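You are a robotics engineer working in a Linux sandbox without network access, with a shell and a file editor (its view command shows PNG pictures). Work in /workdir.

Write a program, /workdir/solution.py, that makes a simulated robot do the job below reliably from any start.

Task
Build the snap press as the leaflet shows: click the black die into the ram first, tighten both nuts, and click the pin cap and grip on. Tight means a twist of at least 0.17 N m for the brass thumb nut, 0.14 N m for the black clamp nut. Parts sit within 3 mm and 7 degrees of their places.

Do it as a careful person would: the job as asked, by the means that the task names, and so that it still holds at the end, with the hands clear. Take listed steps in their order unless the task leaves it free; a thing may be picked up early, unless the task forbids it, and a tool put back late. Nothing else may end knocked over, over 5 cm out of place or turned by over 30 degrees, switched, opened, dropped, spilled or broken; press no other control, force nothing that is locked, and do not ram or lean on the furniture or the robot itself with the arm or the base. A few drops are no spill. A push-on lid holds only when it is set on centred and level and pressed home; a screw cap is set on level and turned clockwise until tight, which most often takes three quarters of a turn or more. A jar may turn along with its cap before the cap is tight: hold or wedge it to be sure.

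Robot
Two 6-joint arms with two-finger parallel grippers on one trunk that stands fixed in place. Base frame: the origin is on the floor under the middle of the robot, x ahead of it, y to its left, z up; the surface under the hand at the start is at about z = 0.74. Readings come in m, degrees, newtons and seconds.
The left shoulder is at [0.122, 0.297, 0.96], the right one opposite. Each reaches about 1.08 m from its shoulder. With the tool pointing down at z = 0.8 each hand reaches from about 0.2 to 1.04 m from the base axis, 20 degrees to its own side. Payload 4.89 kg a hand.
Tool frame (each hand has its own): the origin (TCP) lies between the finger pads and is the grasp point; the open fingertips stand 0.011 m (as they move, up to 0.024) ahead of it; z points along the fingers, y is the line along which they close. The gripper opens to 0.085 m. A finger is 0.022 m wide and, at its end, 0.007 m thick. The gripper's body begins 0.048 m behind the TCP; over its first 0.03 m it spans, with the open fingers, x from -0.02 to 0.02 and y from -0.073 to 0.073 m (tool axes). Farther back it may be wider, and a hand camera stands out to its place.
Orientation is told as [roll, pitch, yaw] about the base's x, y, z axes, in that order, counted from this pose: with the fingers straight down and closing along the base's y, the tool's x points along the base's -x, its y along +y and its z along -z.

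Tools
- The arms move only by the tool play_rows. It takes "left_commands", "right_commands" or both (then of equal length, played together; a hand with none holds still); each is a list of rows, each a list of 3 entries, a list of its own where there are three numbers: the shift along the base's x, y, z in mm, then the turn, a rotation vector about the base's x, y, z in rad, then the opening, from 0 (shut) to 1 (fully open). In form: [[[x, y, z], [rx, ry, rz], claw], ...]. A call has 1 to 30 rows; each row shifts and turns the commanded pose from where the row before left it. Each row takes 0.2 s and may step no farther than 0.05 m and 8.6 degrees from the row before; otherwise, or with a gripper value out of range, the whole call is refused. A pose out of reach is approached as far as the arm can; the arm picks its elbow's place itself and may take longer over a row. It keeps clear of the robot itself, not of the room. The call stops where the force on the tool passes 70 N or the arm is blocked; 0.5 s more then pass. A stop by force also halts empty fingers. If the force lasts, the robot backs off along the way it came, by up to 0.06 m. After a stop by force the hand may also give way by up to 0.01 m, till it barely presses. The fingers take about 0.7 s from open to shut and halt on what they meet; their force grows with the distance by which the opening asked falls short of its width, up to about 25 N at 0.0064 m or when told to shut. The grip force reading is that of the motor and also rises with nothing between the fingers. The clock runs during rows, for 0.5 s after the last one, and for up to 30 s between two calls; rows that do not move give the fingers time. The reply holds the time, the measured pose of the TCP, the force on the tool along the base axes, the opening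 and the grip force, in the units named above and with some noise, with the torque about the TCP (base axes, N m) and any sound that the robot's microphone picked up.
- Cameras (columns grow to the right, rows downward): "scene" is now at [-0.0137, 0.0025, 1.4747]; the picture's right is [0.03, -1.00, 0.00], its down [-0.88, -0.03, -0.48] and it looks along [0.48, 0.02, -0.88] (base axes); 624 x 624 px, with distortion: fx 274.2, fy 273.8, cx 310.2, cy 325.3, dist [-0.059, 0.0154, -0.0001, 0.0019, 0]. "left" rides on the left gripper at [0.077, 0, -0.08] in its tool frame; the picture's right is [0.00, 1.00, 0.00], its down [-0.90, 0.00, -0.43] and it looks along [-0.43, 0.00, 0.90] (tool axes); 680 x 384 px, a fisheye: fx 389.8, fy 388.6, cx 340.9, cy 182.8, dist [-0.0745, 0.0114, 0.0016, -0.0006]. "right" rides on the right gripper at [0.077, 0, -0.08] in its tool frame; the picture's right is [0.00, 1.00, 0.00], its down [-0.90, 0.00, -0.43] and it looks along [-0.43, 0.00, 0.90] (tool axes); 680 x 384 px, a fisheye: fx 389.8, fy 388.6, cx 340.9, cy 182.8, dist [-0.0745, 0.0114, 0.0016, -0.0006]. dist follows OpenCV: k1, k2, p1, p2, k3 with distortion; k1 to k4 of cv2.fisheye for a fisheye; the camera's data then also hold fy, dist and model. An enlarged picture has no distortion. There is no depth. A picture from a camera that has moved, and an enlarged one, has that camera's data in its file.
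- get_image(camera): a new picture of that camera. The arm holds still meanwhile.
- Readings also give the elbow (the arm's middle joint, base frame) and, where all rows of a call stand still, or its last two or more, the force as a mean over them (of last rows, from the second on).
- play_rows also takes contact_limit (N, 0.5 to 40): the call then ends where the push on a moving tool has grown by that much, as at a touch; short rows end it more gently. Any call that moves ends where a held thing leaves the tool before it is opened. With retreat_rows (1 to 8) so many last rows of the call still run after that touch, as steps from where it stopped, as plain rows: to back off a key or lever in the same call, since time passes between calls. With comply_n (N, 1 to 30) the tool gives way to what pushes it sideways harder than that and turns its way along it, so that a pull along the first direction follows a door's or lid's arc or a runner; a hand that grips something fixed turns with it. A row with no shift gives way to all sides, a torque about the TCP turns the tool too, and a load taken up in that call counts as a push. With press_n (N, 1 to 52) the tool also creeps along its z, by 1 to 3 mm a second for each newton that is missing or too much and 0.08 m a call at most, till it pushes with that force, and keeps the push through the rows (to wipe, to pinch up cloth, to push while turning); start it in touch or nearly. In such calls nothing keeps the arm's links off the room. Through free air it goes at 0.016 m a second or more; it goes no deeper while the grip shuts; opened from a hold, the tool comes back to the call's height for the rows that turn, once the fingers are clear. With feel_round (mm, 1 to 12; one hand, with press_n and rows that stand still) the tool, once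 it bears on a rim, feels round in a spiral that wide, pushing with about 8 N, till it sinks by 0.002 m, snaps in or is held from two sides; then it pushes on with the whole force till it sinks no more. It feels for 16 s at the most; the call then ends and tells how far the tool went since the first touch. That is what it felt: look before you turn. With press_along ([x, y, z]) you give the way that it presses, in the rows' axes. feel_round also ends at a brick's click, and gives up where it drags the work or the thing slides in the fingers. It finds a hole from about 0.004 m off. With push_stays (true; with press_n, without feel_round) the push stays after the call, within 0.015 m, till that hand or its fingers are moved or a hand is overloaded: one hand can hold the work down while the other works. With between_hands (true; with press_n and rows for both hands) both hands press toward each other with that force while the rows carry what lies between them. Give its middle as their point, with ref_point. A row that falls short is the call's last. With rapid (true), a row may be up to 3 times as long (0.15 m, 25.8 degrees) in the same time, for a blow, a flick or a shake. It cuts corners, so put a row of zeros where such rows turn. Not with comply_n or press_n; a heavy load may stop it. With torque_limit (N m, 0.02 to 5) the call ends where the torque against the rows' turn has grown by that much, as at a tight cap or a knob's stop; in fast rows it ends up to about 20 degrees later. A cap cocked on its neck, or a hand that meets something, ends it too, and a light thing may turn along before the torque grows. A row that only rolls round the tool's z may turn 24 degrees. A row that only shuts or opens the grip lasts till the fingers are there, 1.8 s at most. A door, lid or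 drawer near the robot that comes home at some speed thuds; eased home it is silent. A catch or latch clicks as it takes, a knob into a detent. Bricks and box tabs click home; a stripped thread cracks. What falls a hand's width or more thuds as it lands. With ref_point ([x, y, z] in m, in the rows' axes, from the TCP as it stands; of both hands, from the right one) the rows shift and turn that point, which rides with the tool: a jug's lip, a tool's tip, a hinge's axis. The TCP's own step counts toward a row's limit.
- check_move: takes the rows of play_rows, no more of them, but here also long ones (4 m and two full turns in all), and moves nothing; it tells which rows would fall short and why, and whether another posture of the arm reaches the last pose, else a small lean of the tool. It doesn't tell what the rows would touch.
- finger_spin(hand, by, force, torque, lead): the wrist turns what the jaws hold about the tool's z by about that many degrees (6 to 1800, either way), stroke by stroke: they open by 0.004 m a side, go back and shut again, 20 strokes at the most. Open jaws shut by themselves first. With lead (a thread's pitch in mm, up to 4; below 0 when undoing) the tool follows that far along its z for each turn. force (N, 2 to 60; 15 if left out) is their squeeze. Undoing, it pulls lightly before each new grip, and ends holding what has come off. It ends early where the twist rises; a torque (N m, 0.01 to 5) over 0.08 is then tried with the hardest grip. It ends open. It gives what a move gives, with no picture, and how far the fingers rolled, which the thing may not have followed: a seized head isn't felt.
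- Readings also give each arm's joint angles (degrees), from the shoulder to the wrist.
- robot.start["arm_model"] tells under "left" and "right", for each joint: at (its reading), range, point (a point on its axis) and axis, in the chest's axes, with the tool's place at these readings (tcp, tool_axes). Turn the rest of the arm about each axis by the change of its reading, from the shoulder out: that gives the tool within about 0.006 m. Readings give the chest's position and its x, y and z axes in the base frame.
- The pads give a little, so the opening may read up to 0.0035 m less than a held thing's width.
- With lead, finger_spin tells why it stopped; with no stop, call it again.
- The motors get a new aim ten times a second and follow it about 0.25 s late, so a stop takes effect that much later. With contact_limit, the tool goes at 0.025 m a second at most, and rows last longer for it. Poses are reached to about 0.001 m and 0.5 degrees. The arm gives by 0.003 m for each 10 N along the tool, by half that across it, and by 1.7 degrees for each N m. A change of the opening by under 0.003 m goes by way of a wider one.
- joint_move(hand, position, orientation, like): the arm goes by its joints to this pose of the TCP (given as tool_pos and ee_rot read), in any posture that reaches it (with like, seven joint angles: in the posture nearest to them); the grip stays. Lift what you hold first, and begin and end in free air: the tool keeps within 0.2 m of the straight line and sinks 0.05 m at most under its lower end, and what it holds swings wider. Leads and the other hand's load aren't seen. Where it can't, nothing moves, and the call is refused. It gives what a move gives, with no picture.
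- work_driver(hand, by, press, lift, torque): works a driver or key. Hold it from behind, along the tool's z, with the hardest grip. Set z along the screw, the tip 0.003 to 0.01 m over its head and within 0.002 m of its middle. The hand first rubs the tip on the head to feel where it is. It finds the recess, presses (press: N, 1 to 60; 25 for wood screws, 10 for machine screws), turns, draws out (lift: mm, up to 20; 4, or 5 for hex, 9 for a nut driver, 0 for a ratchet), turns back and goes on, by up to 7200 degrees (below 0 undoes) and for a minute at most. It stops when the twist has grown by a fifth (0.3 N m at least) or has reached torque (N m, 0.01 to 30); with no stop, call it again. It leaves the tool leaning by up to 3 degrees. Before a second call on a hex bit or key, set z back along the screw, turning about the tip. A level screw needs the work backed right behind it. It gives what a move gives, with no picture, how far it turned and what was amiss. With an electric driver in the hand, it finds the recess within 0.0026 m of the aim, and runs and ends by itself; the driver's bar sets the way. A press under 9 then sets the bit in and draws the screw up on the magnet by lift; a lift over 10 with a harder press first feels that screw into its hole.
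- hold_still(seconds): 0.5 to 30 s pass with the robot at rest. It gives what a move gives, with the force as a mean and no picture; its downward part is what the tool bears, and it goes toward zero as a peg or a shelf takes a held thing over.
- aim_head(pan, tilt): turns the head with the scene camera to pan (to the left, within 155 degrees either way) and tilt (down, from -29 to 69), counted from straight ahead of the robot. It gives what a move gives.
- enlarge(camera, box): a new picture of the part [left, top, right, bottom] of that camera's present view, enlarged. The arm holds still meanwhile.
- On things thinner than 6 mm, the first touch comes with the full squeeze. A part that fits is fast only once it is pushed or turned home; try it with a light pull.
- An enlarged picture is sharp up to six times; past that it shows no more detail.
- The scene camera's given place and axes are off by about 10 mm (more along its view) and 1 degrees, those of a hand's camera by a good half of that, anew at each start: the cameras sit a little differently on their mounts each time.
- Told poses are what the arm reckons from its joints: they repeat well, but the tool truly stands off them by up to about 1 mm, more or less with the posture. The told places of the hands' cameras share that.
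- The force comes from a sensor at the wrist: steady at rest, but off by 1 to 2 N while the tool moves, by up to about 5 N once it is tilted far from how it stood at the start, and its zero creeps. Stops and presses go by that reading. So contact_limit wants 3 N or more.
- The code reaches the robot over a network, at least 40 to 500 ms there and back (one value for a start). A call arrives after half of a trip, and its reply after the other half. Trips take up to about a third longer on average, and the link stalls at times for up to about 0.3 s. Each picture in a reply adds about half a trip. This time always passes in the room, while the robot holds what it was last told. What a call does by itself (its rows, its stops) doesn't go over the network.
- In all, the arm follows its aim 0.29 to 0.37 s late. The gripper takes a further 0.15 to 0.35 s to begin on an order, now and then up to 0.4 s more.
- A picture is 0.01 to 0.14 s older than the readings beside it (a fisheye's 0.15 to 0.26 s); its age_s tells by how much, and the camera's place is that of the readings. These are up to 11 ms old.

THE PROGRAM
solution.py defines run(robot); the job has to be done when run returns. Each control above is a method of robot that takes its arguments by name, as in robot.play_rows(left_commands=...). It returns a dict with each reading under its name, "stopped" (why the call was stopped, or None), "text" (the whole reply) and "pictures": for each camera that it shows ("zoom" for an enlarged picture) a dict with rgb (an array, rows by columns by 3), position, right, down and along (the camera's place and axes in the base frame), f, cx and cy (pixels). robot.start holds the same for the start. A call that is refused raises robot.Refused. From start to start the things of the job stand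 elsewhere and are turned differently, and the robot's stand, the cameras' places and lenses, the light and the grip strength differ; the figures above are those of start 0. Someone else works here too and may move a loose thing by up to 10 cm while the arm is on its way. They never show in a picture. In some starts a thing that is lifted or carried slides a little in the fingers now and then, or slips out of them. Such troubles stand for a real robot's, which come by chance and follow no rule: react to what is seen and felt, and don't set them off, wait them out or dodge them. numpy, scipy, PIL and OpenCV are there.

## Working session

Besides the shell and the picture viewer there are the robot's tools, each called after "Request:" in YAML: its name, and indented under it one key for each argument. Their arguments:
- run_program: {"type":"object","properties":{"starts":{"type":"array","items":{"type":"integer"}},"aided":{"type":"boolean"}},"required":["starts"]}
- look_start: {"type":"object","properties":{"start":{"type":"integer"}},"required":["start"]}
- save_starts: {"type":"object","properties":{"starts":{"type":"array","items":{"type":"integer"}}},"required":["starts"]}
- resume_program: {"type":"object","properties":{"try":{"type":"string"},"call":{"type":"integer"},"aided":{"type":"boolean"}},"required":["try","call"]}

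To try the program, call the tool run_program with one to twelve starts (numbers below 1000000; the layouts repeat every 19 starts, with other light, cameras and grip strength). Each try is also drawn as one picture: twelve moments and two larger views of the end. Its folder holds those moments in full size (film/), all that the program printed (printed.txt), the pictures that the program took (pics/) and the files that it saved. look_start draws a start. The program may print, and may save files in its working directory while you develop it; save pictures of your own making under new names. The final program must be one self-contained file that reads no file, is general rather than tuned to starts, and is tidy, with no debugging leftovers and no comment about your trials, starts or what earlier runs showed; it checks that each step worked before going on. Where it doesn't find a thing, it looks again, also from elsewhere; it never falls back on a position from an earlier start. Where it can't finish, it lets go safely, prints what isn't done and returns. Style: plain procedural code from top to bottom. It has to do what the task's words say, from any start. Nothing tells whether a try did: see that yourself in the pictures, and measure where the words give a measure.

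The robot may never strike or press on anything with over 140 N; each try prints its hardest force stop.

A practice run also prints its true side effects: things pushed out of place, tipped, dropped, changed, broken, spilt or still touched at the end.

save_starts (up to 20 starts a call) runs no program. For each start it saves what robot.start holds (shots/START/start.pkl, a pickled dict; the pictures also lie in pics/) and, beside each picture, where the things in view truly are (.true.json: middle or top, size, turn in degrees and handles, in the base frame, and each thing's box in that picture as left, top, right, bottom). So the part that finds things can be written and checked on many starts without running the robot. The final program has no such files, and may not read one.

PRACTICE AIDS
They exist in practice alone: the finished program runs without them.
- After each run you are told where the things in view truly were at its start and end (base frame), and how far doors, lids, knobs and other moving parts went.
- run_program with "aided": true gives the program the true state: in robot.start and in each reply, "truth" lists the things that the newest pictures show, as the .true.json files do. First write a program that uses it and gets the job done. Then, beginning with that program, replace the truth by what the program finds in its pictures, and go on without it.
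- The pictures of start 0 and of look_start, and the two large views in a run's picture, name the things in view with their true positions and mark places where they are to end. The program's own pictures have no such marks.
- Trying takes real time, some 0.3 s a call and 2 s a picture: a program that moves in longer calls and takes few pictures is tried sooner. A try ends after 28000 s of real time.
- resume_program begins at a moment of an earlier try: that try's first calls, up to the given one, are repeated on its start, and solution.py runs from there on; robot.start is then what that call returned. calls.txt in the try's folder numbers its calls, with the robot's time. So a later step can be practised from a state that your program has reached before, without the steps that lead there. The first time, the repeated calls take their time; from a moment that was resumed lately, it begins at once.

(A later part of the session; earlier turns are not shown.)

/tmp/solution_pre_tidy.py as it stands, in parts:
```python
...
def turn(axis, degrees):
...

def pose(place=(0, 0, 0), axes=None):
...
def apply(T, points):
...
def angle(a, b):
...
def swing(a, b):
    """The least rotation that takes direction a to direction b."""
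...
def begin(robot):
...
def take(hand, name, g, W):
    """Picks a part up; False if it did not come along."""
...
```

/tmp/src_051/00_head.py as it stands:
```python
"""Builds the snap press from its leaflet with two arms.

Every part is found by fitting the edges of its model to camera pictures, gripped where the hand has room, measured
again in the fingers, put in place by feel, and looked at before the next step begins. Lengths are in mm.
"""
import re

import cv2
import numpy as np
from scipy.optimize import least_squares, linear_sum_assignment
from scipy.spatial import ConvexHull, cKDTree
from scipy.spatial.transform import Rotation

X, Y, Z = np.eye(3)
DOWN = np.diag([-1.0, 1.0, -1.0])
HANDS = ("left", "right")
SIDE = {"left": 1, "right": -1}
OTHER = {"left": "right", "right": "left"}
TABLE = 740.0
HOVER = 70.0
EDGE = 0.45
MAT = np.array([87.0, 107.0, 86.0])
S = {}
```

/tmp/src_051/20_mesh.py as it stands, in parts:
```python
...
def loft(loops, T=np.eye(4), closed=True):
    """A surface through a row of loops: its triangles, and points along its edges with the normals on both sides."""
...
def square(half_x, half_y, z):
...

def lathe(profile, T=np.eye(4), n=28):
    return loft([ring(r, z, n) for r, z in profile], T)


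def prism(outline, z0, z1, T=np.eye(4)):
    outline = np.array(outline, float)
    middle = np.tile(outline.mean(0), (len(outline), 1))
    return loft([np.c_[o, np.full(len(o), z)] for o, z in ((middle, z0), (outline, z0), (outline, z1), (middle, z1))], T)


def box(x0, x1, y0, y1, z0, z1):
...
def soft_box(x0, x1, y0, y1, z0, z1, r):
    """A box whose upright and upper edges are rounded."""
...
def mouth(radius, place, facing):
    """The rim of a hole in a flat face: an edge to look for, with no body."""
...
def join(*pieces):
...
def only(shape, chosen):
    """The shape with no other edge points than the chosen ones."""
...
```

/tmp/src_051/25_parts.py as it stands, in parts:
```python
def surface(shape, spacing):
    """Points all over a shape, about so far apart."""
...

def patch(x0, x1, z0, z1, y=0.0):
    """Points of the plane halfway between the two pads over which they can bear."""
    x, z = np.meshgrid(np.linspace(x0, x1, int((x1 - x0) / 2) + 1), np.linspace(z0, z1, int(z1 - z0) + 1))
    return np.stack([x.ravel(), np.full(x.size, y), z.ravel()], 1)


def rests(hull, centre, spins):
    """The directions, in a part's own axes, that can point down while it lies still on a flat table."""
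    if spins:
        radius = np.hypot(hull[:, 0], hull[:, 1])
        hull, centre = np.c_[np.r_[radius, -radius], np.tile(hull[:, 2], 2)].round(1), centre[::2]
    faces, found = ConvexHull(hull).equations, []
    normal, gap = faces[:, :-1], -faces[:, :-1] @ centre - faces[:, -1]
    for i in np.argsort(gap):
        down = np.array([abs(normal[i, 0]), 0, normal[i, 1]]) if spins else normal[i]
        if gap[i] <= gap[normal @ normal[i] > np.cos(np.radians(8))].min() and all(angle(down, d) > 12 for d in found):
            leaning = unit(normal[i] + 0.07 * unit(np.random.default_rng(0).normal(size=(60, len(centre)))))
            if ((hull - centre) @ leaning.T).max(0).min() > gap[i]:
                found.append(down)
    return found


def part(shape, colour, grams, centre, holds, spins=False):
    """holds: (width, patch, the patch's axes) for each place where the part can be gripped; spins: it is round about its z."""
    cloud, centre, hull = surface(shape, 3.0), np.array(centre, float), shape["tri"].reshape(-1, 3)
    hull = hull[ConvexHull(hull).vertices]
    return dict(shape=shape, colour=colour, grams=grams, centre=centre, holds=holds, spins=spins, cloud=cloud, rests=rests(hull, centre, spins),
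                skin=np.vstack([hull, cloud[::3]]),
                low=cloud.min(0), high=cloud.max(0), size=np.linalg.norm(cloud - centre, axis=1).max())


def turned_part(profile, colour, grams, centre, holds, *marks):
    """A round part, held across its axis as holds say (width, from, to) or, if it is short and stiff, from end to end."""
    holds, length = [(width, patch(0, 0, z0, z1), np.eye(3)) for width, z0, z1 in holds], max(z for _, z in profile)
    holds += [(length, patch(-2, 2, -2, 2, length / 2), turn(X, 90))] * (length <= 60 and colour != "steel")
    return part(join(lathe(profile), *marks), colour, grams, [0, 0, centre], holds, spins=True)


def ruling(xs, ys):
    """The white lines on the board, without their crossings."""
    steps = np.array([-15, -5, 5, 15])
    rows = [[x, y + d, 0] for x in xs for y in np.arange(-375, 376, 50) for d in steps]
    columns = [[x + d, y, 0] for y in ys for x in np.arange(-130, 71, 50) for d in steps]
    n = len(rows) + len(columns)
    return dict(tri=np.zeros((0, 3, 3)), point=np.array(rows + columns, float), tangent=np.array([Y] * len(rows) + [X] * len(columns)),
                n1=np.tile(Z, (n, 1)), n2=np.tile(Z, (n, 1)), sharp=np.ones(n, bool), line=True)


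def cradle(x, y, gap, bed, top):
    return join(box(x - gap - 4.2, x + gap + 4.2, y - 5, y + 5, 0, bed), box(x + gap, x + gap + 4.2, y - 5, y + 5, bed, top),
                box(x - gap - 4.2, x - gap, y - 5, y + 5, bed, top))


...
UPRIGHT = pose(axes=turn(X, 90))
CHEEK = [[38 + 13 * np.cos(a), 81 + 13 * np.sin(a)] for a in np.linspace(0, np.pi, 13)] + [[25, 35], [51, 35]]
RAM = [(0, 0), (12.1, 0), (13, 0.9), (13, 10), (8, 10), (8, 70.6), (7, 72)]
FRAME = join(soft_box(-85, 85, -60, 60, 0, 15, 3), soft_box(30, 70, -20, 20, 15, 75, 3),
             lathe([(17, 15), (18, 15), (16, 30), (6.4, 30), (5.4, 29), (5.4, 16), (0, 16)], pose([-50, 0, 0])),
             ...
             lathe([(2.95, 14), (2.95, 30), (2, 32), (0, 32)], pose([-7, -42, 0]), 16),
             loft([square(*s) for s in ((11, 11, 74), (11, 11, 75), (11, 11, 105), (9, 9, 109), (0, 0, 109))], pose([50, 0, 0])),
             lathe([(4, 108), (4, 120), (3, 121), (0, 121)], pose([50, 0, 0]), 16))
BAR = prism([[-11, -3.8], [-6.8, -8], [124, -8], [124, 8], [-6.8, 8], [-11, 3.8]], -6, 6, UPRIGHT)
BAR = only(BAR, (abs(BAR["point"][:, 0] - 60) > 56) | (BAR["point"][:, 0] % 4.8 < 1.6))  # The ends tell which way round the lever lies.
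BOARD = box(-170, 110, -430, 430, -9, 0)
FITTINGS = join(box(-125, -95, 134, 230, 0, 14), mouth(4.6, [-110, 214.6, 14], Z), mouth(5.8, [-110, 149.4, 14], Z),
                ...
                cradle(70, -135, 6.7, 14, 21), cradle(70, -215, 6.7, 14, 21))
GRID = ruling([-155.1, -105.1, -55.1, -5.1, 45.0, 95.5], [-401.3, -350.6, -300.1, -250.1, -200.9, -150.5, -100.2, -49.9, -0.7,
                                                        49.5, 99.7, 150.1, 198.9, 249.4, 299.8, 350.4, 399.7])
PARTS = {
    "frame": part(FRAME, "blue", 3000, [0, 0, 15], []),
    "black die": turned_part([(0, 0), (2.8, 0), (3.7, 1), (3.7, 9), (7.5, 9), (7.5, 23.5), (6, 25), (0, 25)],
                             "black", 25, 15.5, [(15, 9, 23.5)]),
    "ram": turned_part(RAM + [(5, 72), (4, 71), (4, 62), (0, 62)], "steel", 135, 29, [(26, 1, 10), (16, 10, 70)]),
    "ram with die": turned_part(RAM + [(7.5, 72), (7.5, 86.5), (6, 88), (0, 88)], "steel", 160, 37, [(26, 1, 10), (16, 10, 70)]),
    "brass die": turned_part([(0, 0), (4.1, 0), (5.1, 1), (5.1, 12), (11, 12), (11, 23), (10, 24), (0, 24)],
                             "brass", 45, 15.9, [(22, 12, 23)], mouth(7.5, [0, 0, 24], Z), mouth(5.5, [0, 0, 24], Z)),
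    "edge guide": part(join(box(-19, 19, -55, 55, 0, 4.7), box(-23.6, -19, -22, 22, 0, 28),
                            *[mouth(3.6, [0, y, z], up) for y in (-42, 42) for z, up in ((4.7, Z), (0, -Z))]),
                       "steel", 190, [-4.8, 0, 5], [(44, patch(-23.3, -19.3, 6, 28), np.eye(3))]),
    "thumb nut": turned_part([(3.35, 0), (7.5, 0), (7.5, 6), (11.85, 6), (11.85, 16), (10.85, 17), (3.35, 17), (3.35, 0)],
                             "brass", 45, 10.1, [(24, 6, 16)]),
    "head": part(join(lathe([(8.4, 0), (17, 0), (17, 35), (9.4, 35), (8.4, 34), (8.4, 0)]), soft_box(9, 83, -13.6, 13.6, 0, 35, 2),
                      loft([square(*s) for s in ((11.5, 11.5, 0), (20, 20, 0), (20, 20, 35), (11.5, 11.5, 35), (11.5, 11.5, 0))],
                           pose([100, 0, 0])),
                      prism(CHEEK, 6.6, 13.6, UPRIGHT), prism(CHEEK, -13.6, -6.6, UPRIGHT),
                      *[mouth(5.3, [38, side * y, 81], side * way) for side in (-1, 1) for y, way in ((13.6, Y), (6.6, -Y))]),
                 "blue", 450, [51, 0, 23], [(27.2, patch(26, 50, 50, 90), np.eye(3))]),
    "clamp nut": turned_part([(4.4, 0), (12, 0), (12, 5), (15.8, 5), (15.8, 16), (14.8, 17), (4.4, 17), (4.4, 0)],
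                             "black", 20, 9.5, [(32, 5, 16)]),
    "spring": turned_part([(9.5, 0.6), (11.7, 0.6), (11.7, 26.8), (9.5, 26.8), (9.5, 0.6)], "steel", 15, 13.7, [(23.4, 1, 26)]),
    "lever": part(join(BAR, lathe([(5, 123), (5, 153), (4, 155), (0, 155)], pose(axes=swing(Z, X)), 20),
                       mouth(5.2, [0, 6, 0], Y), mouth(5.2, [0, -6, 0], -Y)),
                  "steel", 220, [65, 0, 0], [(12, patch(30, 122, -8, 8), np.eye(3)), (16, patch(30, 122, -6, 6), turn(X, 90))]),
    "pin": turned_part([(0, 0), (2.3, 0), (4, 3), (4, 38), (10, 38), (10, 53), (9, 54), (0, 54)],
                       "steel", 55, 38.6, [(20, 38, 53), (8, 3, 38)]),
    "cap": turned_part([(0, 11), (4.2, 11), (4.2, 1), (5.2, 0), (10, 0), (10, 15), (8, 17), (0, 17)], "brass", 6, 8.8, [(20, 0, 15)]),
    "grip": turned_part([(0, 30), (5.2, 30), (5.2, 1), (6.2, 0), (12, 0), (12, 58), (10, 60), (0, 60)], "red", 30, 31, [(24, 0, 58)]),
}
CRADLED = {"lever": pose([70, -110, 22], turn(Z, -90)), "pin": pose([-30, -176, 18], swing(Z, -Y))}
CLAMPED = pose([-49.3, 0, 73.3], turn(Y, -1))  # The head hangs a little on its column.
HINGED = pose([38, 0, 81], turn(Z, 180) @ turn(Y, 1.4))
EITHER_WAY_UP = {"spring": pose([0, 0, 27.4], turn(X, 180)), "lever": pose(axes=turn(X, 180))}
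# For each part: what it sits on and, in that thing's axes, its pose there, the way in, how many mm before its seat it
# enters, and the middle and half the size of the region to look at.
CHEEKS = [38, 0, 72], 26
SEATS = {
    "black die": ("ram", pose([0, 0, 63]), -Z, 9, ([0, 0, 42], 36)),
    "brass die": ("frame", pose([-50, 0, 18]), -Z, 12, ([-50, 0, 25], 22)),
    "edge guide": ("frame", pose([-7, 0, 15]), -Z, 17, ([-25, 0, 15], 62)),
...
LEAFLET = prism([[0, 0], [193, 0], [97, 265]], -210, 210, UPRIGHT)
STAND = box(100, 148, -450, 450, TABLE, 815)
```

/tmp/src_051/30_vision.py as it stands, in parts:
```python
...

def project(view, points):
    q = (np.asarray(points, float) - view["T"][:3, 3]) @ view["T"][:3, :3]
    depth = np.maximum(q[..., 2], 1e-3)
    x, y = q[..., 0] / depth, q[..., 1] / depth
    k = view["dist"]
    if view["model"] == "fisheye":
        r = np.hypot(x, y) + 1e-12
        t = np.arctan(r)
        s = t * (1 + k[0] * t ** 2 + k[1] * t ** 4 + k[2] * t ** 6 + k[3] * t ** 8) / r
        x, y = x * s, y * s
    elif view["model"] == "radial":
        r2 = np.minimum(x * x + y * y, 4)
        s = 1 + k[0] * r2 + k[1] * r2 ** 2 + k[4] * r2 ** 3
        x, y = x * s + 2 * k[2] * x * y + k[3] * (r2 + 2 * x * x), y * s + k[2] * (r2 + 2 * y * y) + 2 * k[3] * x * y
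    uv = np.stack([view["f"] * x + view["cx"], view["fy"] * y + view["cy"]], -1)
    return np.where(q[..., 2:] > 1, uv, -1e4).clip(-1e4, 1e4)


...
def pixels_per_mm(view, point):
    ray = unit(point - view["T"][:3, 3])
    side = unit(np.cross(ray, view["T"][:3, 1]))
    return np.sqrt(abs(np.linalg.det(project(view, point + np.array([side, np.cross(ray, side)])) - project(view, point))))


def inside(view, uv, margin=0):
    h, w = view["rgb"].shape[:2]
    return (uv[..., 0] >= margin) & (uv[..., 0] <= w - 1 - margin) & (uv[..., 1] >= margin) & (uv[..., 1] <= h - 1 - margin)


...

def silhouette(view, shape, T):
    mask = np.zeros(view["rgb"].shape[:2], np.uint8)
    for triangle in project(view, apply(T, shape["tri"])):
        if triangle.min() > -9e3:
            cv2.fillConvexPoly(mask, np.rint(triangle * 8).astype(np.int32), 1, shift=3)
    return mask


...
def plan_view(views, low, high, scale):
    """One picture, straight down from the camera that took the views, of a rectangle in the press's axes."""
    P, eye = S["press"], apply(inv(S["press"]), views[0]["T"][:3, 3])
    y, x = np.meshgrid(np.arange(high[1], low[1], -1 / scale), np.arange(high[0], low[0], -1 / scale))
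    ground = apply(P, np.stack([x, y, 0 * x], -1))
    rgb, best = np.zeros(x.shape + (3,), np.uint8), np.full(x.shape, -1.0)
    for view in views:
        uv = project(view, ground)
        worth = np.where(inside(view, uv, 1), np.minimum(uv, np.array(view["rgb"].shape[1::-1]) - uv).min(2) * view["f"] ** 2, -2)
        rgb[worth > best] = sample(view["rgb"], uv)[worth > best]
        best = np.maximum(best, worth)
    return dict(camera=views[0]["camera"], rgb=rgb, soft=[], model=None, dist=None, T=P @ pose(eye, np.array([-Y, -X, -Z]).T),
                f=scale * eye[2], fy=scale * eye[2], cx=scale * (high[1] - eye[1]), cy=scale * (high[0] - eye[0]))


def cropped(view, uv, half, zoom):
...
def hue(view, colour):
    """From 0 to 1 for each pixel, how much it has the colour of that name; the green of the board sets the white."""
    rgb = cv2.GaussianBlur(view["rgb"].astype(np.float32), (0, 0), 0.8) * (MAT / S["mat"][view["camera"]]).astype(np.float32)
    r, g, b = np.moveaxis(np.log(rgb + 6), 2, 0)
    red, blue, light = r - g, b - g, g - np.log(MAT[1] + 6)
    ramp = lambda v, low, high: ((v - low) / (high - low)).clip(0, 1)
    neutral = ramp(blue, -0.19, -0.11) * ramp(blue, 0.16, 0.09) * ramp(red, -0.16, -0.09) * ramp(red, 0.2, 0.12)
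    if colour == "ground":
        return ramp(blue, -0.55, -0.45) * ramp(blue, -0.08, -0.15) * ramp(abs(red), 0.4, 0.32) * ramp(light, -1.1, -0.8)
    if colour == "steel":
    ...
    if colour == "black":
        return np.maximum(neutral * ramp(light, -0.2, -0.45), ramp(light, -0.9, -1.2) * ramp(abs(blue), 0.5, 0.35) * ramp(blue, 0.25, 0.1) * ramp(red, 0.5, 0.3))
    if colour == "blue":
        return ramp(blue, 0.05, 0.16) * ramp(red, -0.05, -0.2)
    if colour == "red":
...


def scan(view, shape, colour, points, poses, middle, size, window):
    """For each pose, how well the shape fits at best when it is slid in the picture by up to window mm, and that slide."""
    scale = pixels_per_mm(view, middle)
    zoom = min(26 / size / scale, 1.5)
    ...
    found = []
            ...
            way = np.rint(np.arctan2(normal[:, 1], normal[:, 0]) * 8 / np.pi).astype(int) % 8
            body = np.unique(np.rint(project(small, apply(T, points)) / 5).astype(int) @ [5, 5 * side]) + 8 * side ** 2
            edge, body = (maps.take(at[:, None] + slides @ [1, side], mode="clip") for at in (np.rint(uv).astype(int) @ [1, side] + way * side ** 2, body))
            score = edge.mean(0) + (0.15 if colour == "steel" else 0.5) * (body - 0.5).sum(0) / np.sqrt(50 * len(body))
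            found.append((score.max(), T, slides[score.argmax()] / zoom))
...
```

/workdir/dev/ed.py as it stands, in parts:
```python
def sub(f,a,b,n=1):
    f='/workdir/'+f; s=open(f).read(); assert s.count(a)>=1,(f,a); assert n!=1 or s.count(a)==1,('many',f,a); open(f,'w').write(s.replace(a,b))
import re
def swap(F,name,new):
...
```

```bash
cd /workdir && cp -r src /tmp/src_pre_tidy && cat > /tmp/tidy1.py <<'EOF'
exec(open('/workdir/dev/ed.py').read())
open('/workdir/src/00_head.py','w').write('''"""Builds the snap press from its leaflet with two arms.

Every part is found by fitting the edges of its model to camera pictures, gripped where the hand has room, measured
again in the fingers, put in place by feel, and looked at before the next step begins. Lengths are in mm.
"""
import re

import cv2
import numpy as np
from scipy.optimize import least_squares, linear_sum_assignment
from scipy.spatial import ConvexHull, cKDTree
from scipy.spatial.transform import Rotation

X, Y, Z = np.eye(3)
DOWN = np.diag([-1.0, 1.0, -1.0])  # The tool's axes with the fingers straight down.
HANDS = ("left", "right")
SIDE = {"left": 1, "right": -1}
OTHER = {"left": "right", "right": "left"}
TABLE = 740.0  # The height of the table top.
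HOVER = 70.0  # How far before a grasp the hand stops to look.
EDGE = 0.45  # The contrast at which an edge in a picture is half believed.
MAT = np.array([87.0, 107.0, 86.0])  # The green of the board in white light.
S = {}  # All that is known of the robot and the kit; begin() lists it.
''')
f='src/20_mesh.py'
sub(f,'''    return loft([np.c_[o, np.full(len(o), z)] for o, z in ((middle, z0), (outline, z0), (outline, z1), (middle, z1))], T)
''','''    loops = (middle, z0), (outline, z0), (outline, z1), (middle, z1)
    return loft([np.c_[loop, np.full(len(loop), z)] for loop, z in loops], T)
''')
sub(f,'''def lathe(profile, T=np.eye(4), n=28):
''','''def lathe(profile, T=np.eye(4), n=28):
    """A body of revolution from its profile of (radius, height) pairs."""
''')
f='src/25_parts.py'
sub(f,'''

def patch(''','''

# ---------------------------------------------------------------- the kit

def patch(''')
sub(f,'''        if gap[i] <= gap[normal @ normal[i] > np.cos(np.radians(8))].min() and all(angle(down, d) > 12 for d in found):
''','''        if gap[i] <= gap[normal @ normal[i] > np.cos(np.radians(8))].min() and all(angle(down, d) > 12 for d in found):
''')
swap(f,'part','''
def part(shape, colour, grams, centre, holds, spins=False):
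    """A part of the kit. holds: (width, patch, the patch's axes) for each place to grip; spins: round about its z."""
    cloud, centre, hull = surface(shape, 3.0), np.array(centre, float), shape["tri"].reshape(-1, 3)
    hull = hull[ConvexHull(hull).vertices]
    return dict(shape=shape, colour=colour, grams=grams, centre=centre, holds=holds, spins=spins, cloud=cloud,
                rests=rests(hull, centre, spins), skin=np.vstack([hull, cloud[::3]]),
                low=cloud.min(0), high=cloud.max(0), size=np.linalg.norm(cloud - centre, axis=1).max())
''')
sub(f,'''    """A round part, held across its axis as holds say (width, from, to) or, if it is short and stiff, from end to end."""
''','''    """A round part, held across its axis as holds say (width, from, to) or, if short and stiff, from end to end."""
''')
sub(f,'''    return dict(tri=np.zeros((0, 3, 3)), point=np.array(rows + columns, float), tangent=np.array([Y] * len(rows) + [X] * len(columns)),
''','''    return dict(tri=np.zeros((0, 3, 3)), point=np.array(rows + columns, float),
                tangent=np.array([Y] * len(rows) + [X] * len(columns)),
''')
sub(f,'''    return join(box(x - gap - 4.2, x + gap + 4.2, y - 5, y + 5, 0, bed), box(x + gap, x + gap + 4.2, y - 5, y + 5, bed, top),
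''','''    return join(box(x - gap - 4.2, x + gap + 4.2, y - 5, y + 5, 0, bed),
                box(x + gap, x + gap + 4.2, y - 5, y + 5, bed, top),
''')
sub(f,'''FRAME = join(''','''COLUMN = (11, 11, 74), (11, 11, 75), (11, 11, 105), (9, 9, 109), (0, 0, 109)
SOCKET = (11.5, 11.5, 0), (20, 20, 0), (20, 20, 35), (11.5, 11.5, 35), (11.5, 11.5, 0)
FRAME = join(''')
sub(f,'''loft([square(*s) for s in ((11, 11, 74), (11, 11, 75), (11, 11, 105), (9, 9, 109), (0, 0, 109))], pose([50, 0, 0])),''','''loft([square(*s) for s in COLUMN], pose([50, 0, 0])),''')
sub(f,'''BAR = only(BAR, (abs(BAR["point"][:, 0] - 60) > 56) | (BAR["point"][:, 0] % 4.8 < 1.6))  # The ends tell which way round the lever lies.
''','''# The ends tell which way round the lever lies, so its long edges are thinned out.
BAR = only(BAR, (abs(BAR["point"][:, 0] - 60) > 56) | (BAR["point"][:, 0] % 4.8 < 1.6))
''')
sub(f,'''GRID = ruling([-155.1, -105.1, -55.1, -5.1, 45.0, 95.5], [-401.3, -350.6, -300.1, -250.1, -200.9, -150.5, -100.2, -49.9, -0.7,
                                                        49.5, 99.7, 150.1, 198.9, 249.4, 299.8, 350.4, 399.7])
''','''GRID = ruling([-155.1, -105.1, -55.1, -5.1, 45.0, 95.5],
              [-401.3, -350.6, -300.1, -250.1, -200.9, -150.5, -100.2, -49.9, -0.7,
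               49.5, 99.7, 150.1, 198.9, 249.4, 299.8, 350.4, 399.7])
''')
s=open('/workdir/'+f).read()
a=s.index('PARTS = {'); b=s.index('CRADLED =')
s=s[:a]+'''PARTS = {
    "frame": part(FRAME, "blue", 3000, [0, 0, 15], []),
    "black die": turned_part([(0, 0), (2.8, 0), (3.7, 1), (3.7, 9), (7.5, 9), (7.5, 23.5), (6, 25), (0, 25)],
                             "black", 25, 15.5, [(15, 9, 23.5)]),
    "ram": turned_part(RAM + [(5, 72), (4, 71), (4, 62), (0, 62)], "steel", 135, 29, [(26, 1, 10), (16, 10, 70)]),
    "ram with die": turned_part(RAM + [(7.5, 72), (7.5, 86.5), (6, 88), (0, 88)],
                                "steel", 160, 37, [(26, 1, 10), (16, 10, 70)]),
    "brass die": turned_part([(0, 0), (4.1, 0), (5.1, 1), (5.1, 12), (11, 12), (11, 23), (10, 24), (0, 24)],
                             "brass", 45, 15.9, [(22, 12, 23)], mouth(7.5, [0, 0, 24], Z), mouth(5.5, [0, 0, 24], Z)),
    "edge guide": part(join(box(-19, 19, -55, 55, 0, 4.7), box(-23.6, -19, -22, 22, 0, 28),
                            *[mouth(3.6, [0, y, z], up) for y in (-42, 42) for z, up in ((4.7, Z), (0, -Z))]),
                       "steel", 190, [-4.8, 0, 5], [(44, patch(-23.3, -19.3, 6, 28), np.eye(3))]),
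    "thumb nut": turned_part([(3.35, 0), (7.5, 0), (7.5, 6), (11.85, 6), (11.85, 16), (10.85, 17), (3.35, 17),
                              (3.35, 0)], "brass", 45, 10.1, [(24, 6, 16)]),
    "head": part(join(lathe([(8.4, 0), (17, 0), (17, 35), (9.4, 35), (8.4, 34), (8.4, 0)]),
                      soft_box(9, 83, -13.6, 13.6, 0, 35, 2), loft([square(*s) for s in SOCKET], pose([100, 0, 0])),
                      prism(CHEEK, 6.6, 13.6, UPRIGHT), prism(CHEEK, -13.6, -6.6, UPRIGHT),
                      *[mouth(5.3, [38, side * y, 81], side * way)
                        for side in (-1, 1) for y, way in ((13.6, Y), (6.6, -Y))]),
                 "blue", 450, [51, 0, 23], [(27.2, patch(26, 50, 50, 90), np.eye(3))]),
    "clamp nut": turned_part([(4.4, 0), (12, 0), (12, 5), (15.8, 5), (15.8, 16), (14.8, 17), (4.4, 17), (4.4, 0)],
                             "black", 20, 9.5, [(32, 5, 16)]),
    "spring": turned_part([(9.5, 0.6), (11.7, 0.6), (11.7, 26.8), (9.5, 26.8), (9.5, 0.6)],
                          "steel", 15, 13.7, [(23.4, 1, 26)]),
    "lever": part(join(BAR, lathe([(5, 123), (5, 153), (4, 155), (0, 155)], pose(axes=swing(Z, X)), 20),
                       mouth(5.2, [0, 6, 0], Y), mouth(5.2, [0, -6, 0], -Y)),
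                  "steel", 220, [65, 0, 0],
                  [(12, patch(30, 122, -8, 8), np.eye(3)), (16, patch(30, 122, -6, 6), turn(X, 90))]),
    "pin": turned_part([(0, 0), (2.3, 0), (4, 3), (4, 38), (10, 38), (10, 53), (9, 54), (0, 54)],
                       "steel", 55, 38.6, [(20, 38, 53), (8, 3, 38)]),
    "cap": turned_part([(0, 11), (4.2, 11), (4.2, 1), (5.2, 0), (10, 0), (10, 15), (8, 17), (0, 17)],
                       "brass", 6, 8.8, [(20, 0, 15)]),
    "grip": turned_part([(0, 30), (5.2, 30), (5.2, 1), (6.2, 0), (12, 0), (12, 58), (10, 60), (0, 60)],
                        "red", 30, 31, [(24, 0, 58)]),
}
'''+s[b:]
open('/workdir/'+f,'w').write(s)
sub(f,'''# For each part: what it sits on and, in that thing's axes, its pose there, the way in, how many mm before its seat it
# enters, and the middle and half the size of the region to look at.
CHEEKS = [38, 0, 72], 26
''','''CHEEKS = [38, 0, 72], 26
# For each part: what it sits on and, in that thing's axes, its pose there, the way in, how many mm before its seat it
# enters, and the middle and half the size of the region to look at.
''')
sub(f,'''STAND = box(100, 148, -450, 450, TABLE, 815)''','''STAND = box(100, 148, -450, 450, TABLE, 815)  # Room to be left between the table's near edge and the robot.''')
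f='src/30_vision.py'
sub(f,'''def project(view, points):
''','''def project(view, points):
    """The pixels at which the points show in the view; far outside the picture for points behind the camera."""
''')
sub(f,'''        x, y = x * s + 2 * k[2] * x * y + k[3] * (r2 + 2 * x * x), y * s + k[2] * (r2 + 2 * y * y) + 2 * k[3] * x * y
''','''        x, y = x * s + 2 * k[2] * x * y + k[3] * (r2 + 2 * x * x), y * s + k[2] * (r2 + 2 * y * y) + 2 * k[3] * x * y
''')
sub(f,'''    return np.sqrt(abs(np.linalg.det(project(view, point + np.array([side, np.cross(ray, side)])) - project(view, point))))
''','''    steps = project(view, point + np.array([side, np.cross(ray, side)])) - project(view, point)
    return np.sqrt(abs(np.linalg.det(steps)))
''')
sub(f,'''    return (uv[..., 0] >= margin) & (uv[..., 0] <= w - 1 - margin) & (uv[..., 1] >= margin) & (uv[..., 1] <= h - 1 - margin)
''','''    u, v = uv[..., 0], uv[..., 1]
    return (u >= margin) & (u <= w - 1 - margin) & (v >= margin) & (v <= h - 1 - margin)
''')
sub(f,'''        worth = np.where(inside(view, uv, 1), np.minimum(uv, np.array(view["rgb"].shape[1::-1]) - uv).min(2) * view["f"] ** 2, -2)
''','''        from_rim = np.minimum(uv, np.array(view["rgb"].shape[1::-1]) - uv).min(2)
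        worth = np.where(inside(view, uv, 1), from_rim * view["f"] ** 2, -2)
''')
sub(f,'''    return dict(camera=views[0]["camera"], rgb=rgb, soft=[], model=None, dist=None, T=P @ pose(eye, np.array([-Y, -X, -Z]).T),
                f=scale * eye[2], fy=scale * eye[2], cx=scale * (high[1] - eye[1]), cy=scale * (high[0] - eye[0]))
''','''    return dict(camera=views[0]["camera"], rgb=rgb, soft=[], model=None, dist=None,
                T=P @ pose(eye, np.array([-Y, -X, -Z]).T),
                f=scale * eye[2], fy=scale * eye[2], cx=scale * (high[1] - eye[1]), cy=scale * (high[0] - eye[0]))
''')
sub(f,'''    rgb = cv2.GaussianBlur(view["rgb"].astype(np.float32), (0, 0), 0.8) * (MAT / S["mat"][view["camera"]]).astype(np.float32)
''','''    gain = (MAT / S["mat"][view["camera"]]).astype(np.float32)
    rgb = cv2.GaussianBlur(view["rgb"].astype(np.float32), (0, 0), 0.8) * gain
''')
sub(f,'''        return np.maximum(neutral * ramp(light, -0.2, -0.45), ramp(light, -0.9, -1.2) * ramp(abs(blue), 0.5, 0.35) * ramp(blue, 0.25, 0.1) * ramp(red, 0.5, 0.3))
''','''        dark = ramp(light, -0.9, -1.2) * ramp(abs(blue), 0.5, 0.35) * ramp(blue, 0.25, 0.1) * ramp(red, 0.5, 0.3)
        return np.maximum(neutral * ramp(light, -0.2, -0.45), dark)
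''')
sub(f,'''    """For each pose, how well the shape fits at best when it is slid in the picture by up to window mm, and that slide."""
''','''    """Slides the shape by up to window mm in the picture; returns (score, pose, slide) for each pose, best first."""
''')
sub(f,'''            body = np.unique(np.rint(project(small, apply(T, points)) / 5).astype(int) @ [5, 5 * side]) + 8 * side ** 2
            edge, body = (maps.take(at[:, None] + slides @ [1, side], mode="clip") for at in (np.rint(uv).astype(int) @ [1, side] + way * side ** 2, body))
''','''            edge = np.rint(uv).astype(int) @ [1, side] + way * side ** 2
            body = np.unique(np.rint(project(small, apply(T, points)) / 5).astype(int) @ [5, 5 * side]) + 8 * side ** 2
            edge, body = (maps.take(at[:, None] + slides @ [1, side], mode="clip") for at in (edge, body))
''')
sub(f,'''def silhouette(view, shape, T):
''','''def silhouette(view, shape, T):
    """A mask of the pixels that the shape covers."""
''')
EOF
python3 /tmp/tidy1.py && awk 'length>120{print FILENAME":"FNR": "$0}' src/[0-3]*.py; grep -n "STAND\|stand\"" src/*.py
```

```text
src/25_parts.py:148:STAND = box(100, 148, -450, 450, TABLE, 815)  # Room to be left between the table's near edge and the robot.
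src/40_arm.py:95:    clouds = [apply(S["press"], S["fixed"]), S["stand"]] + [apply(T, S["paper"]) for T in S["leaflets"]]
src/40_arm.py:361:    S["paper"], S["stand"] = surface(LEAFLET, 14), surface(STAND, 20)
```

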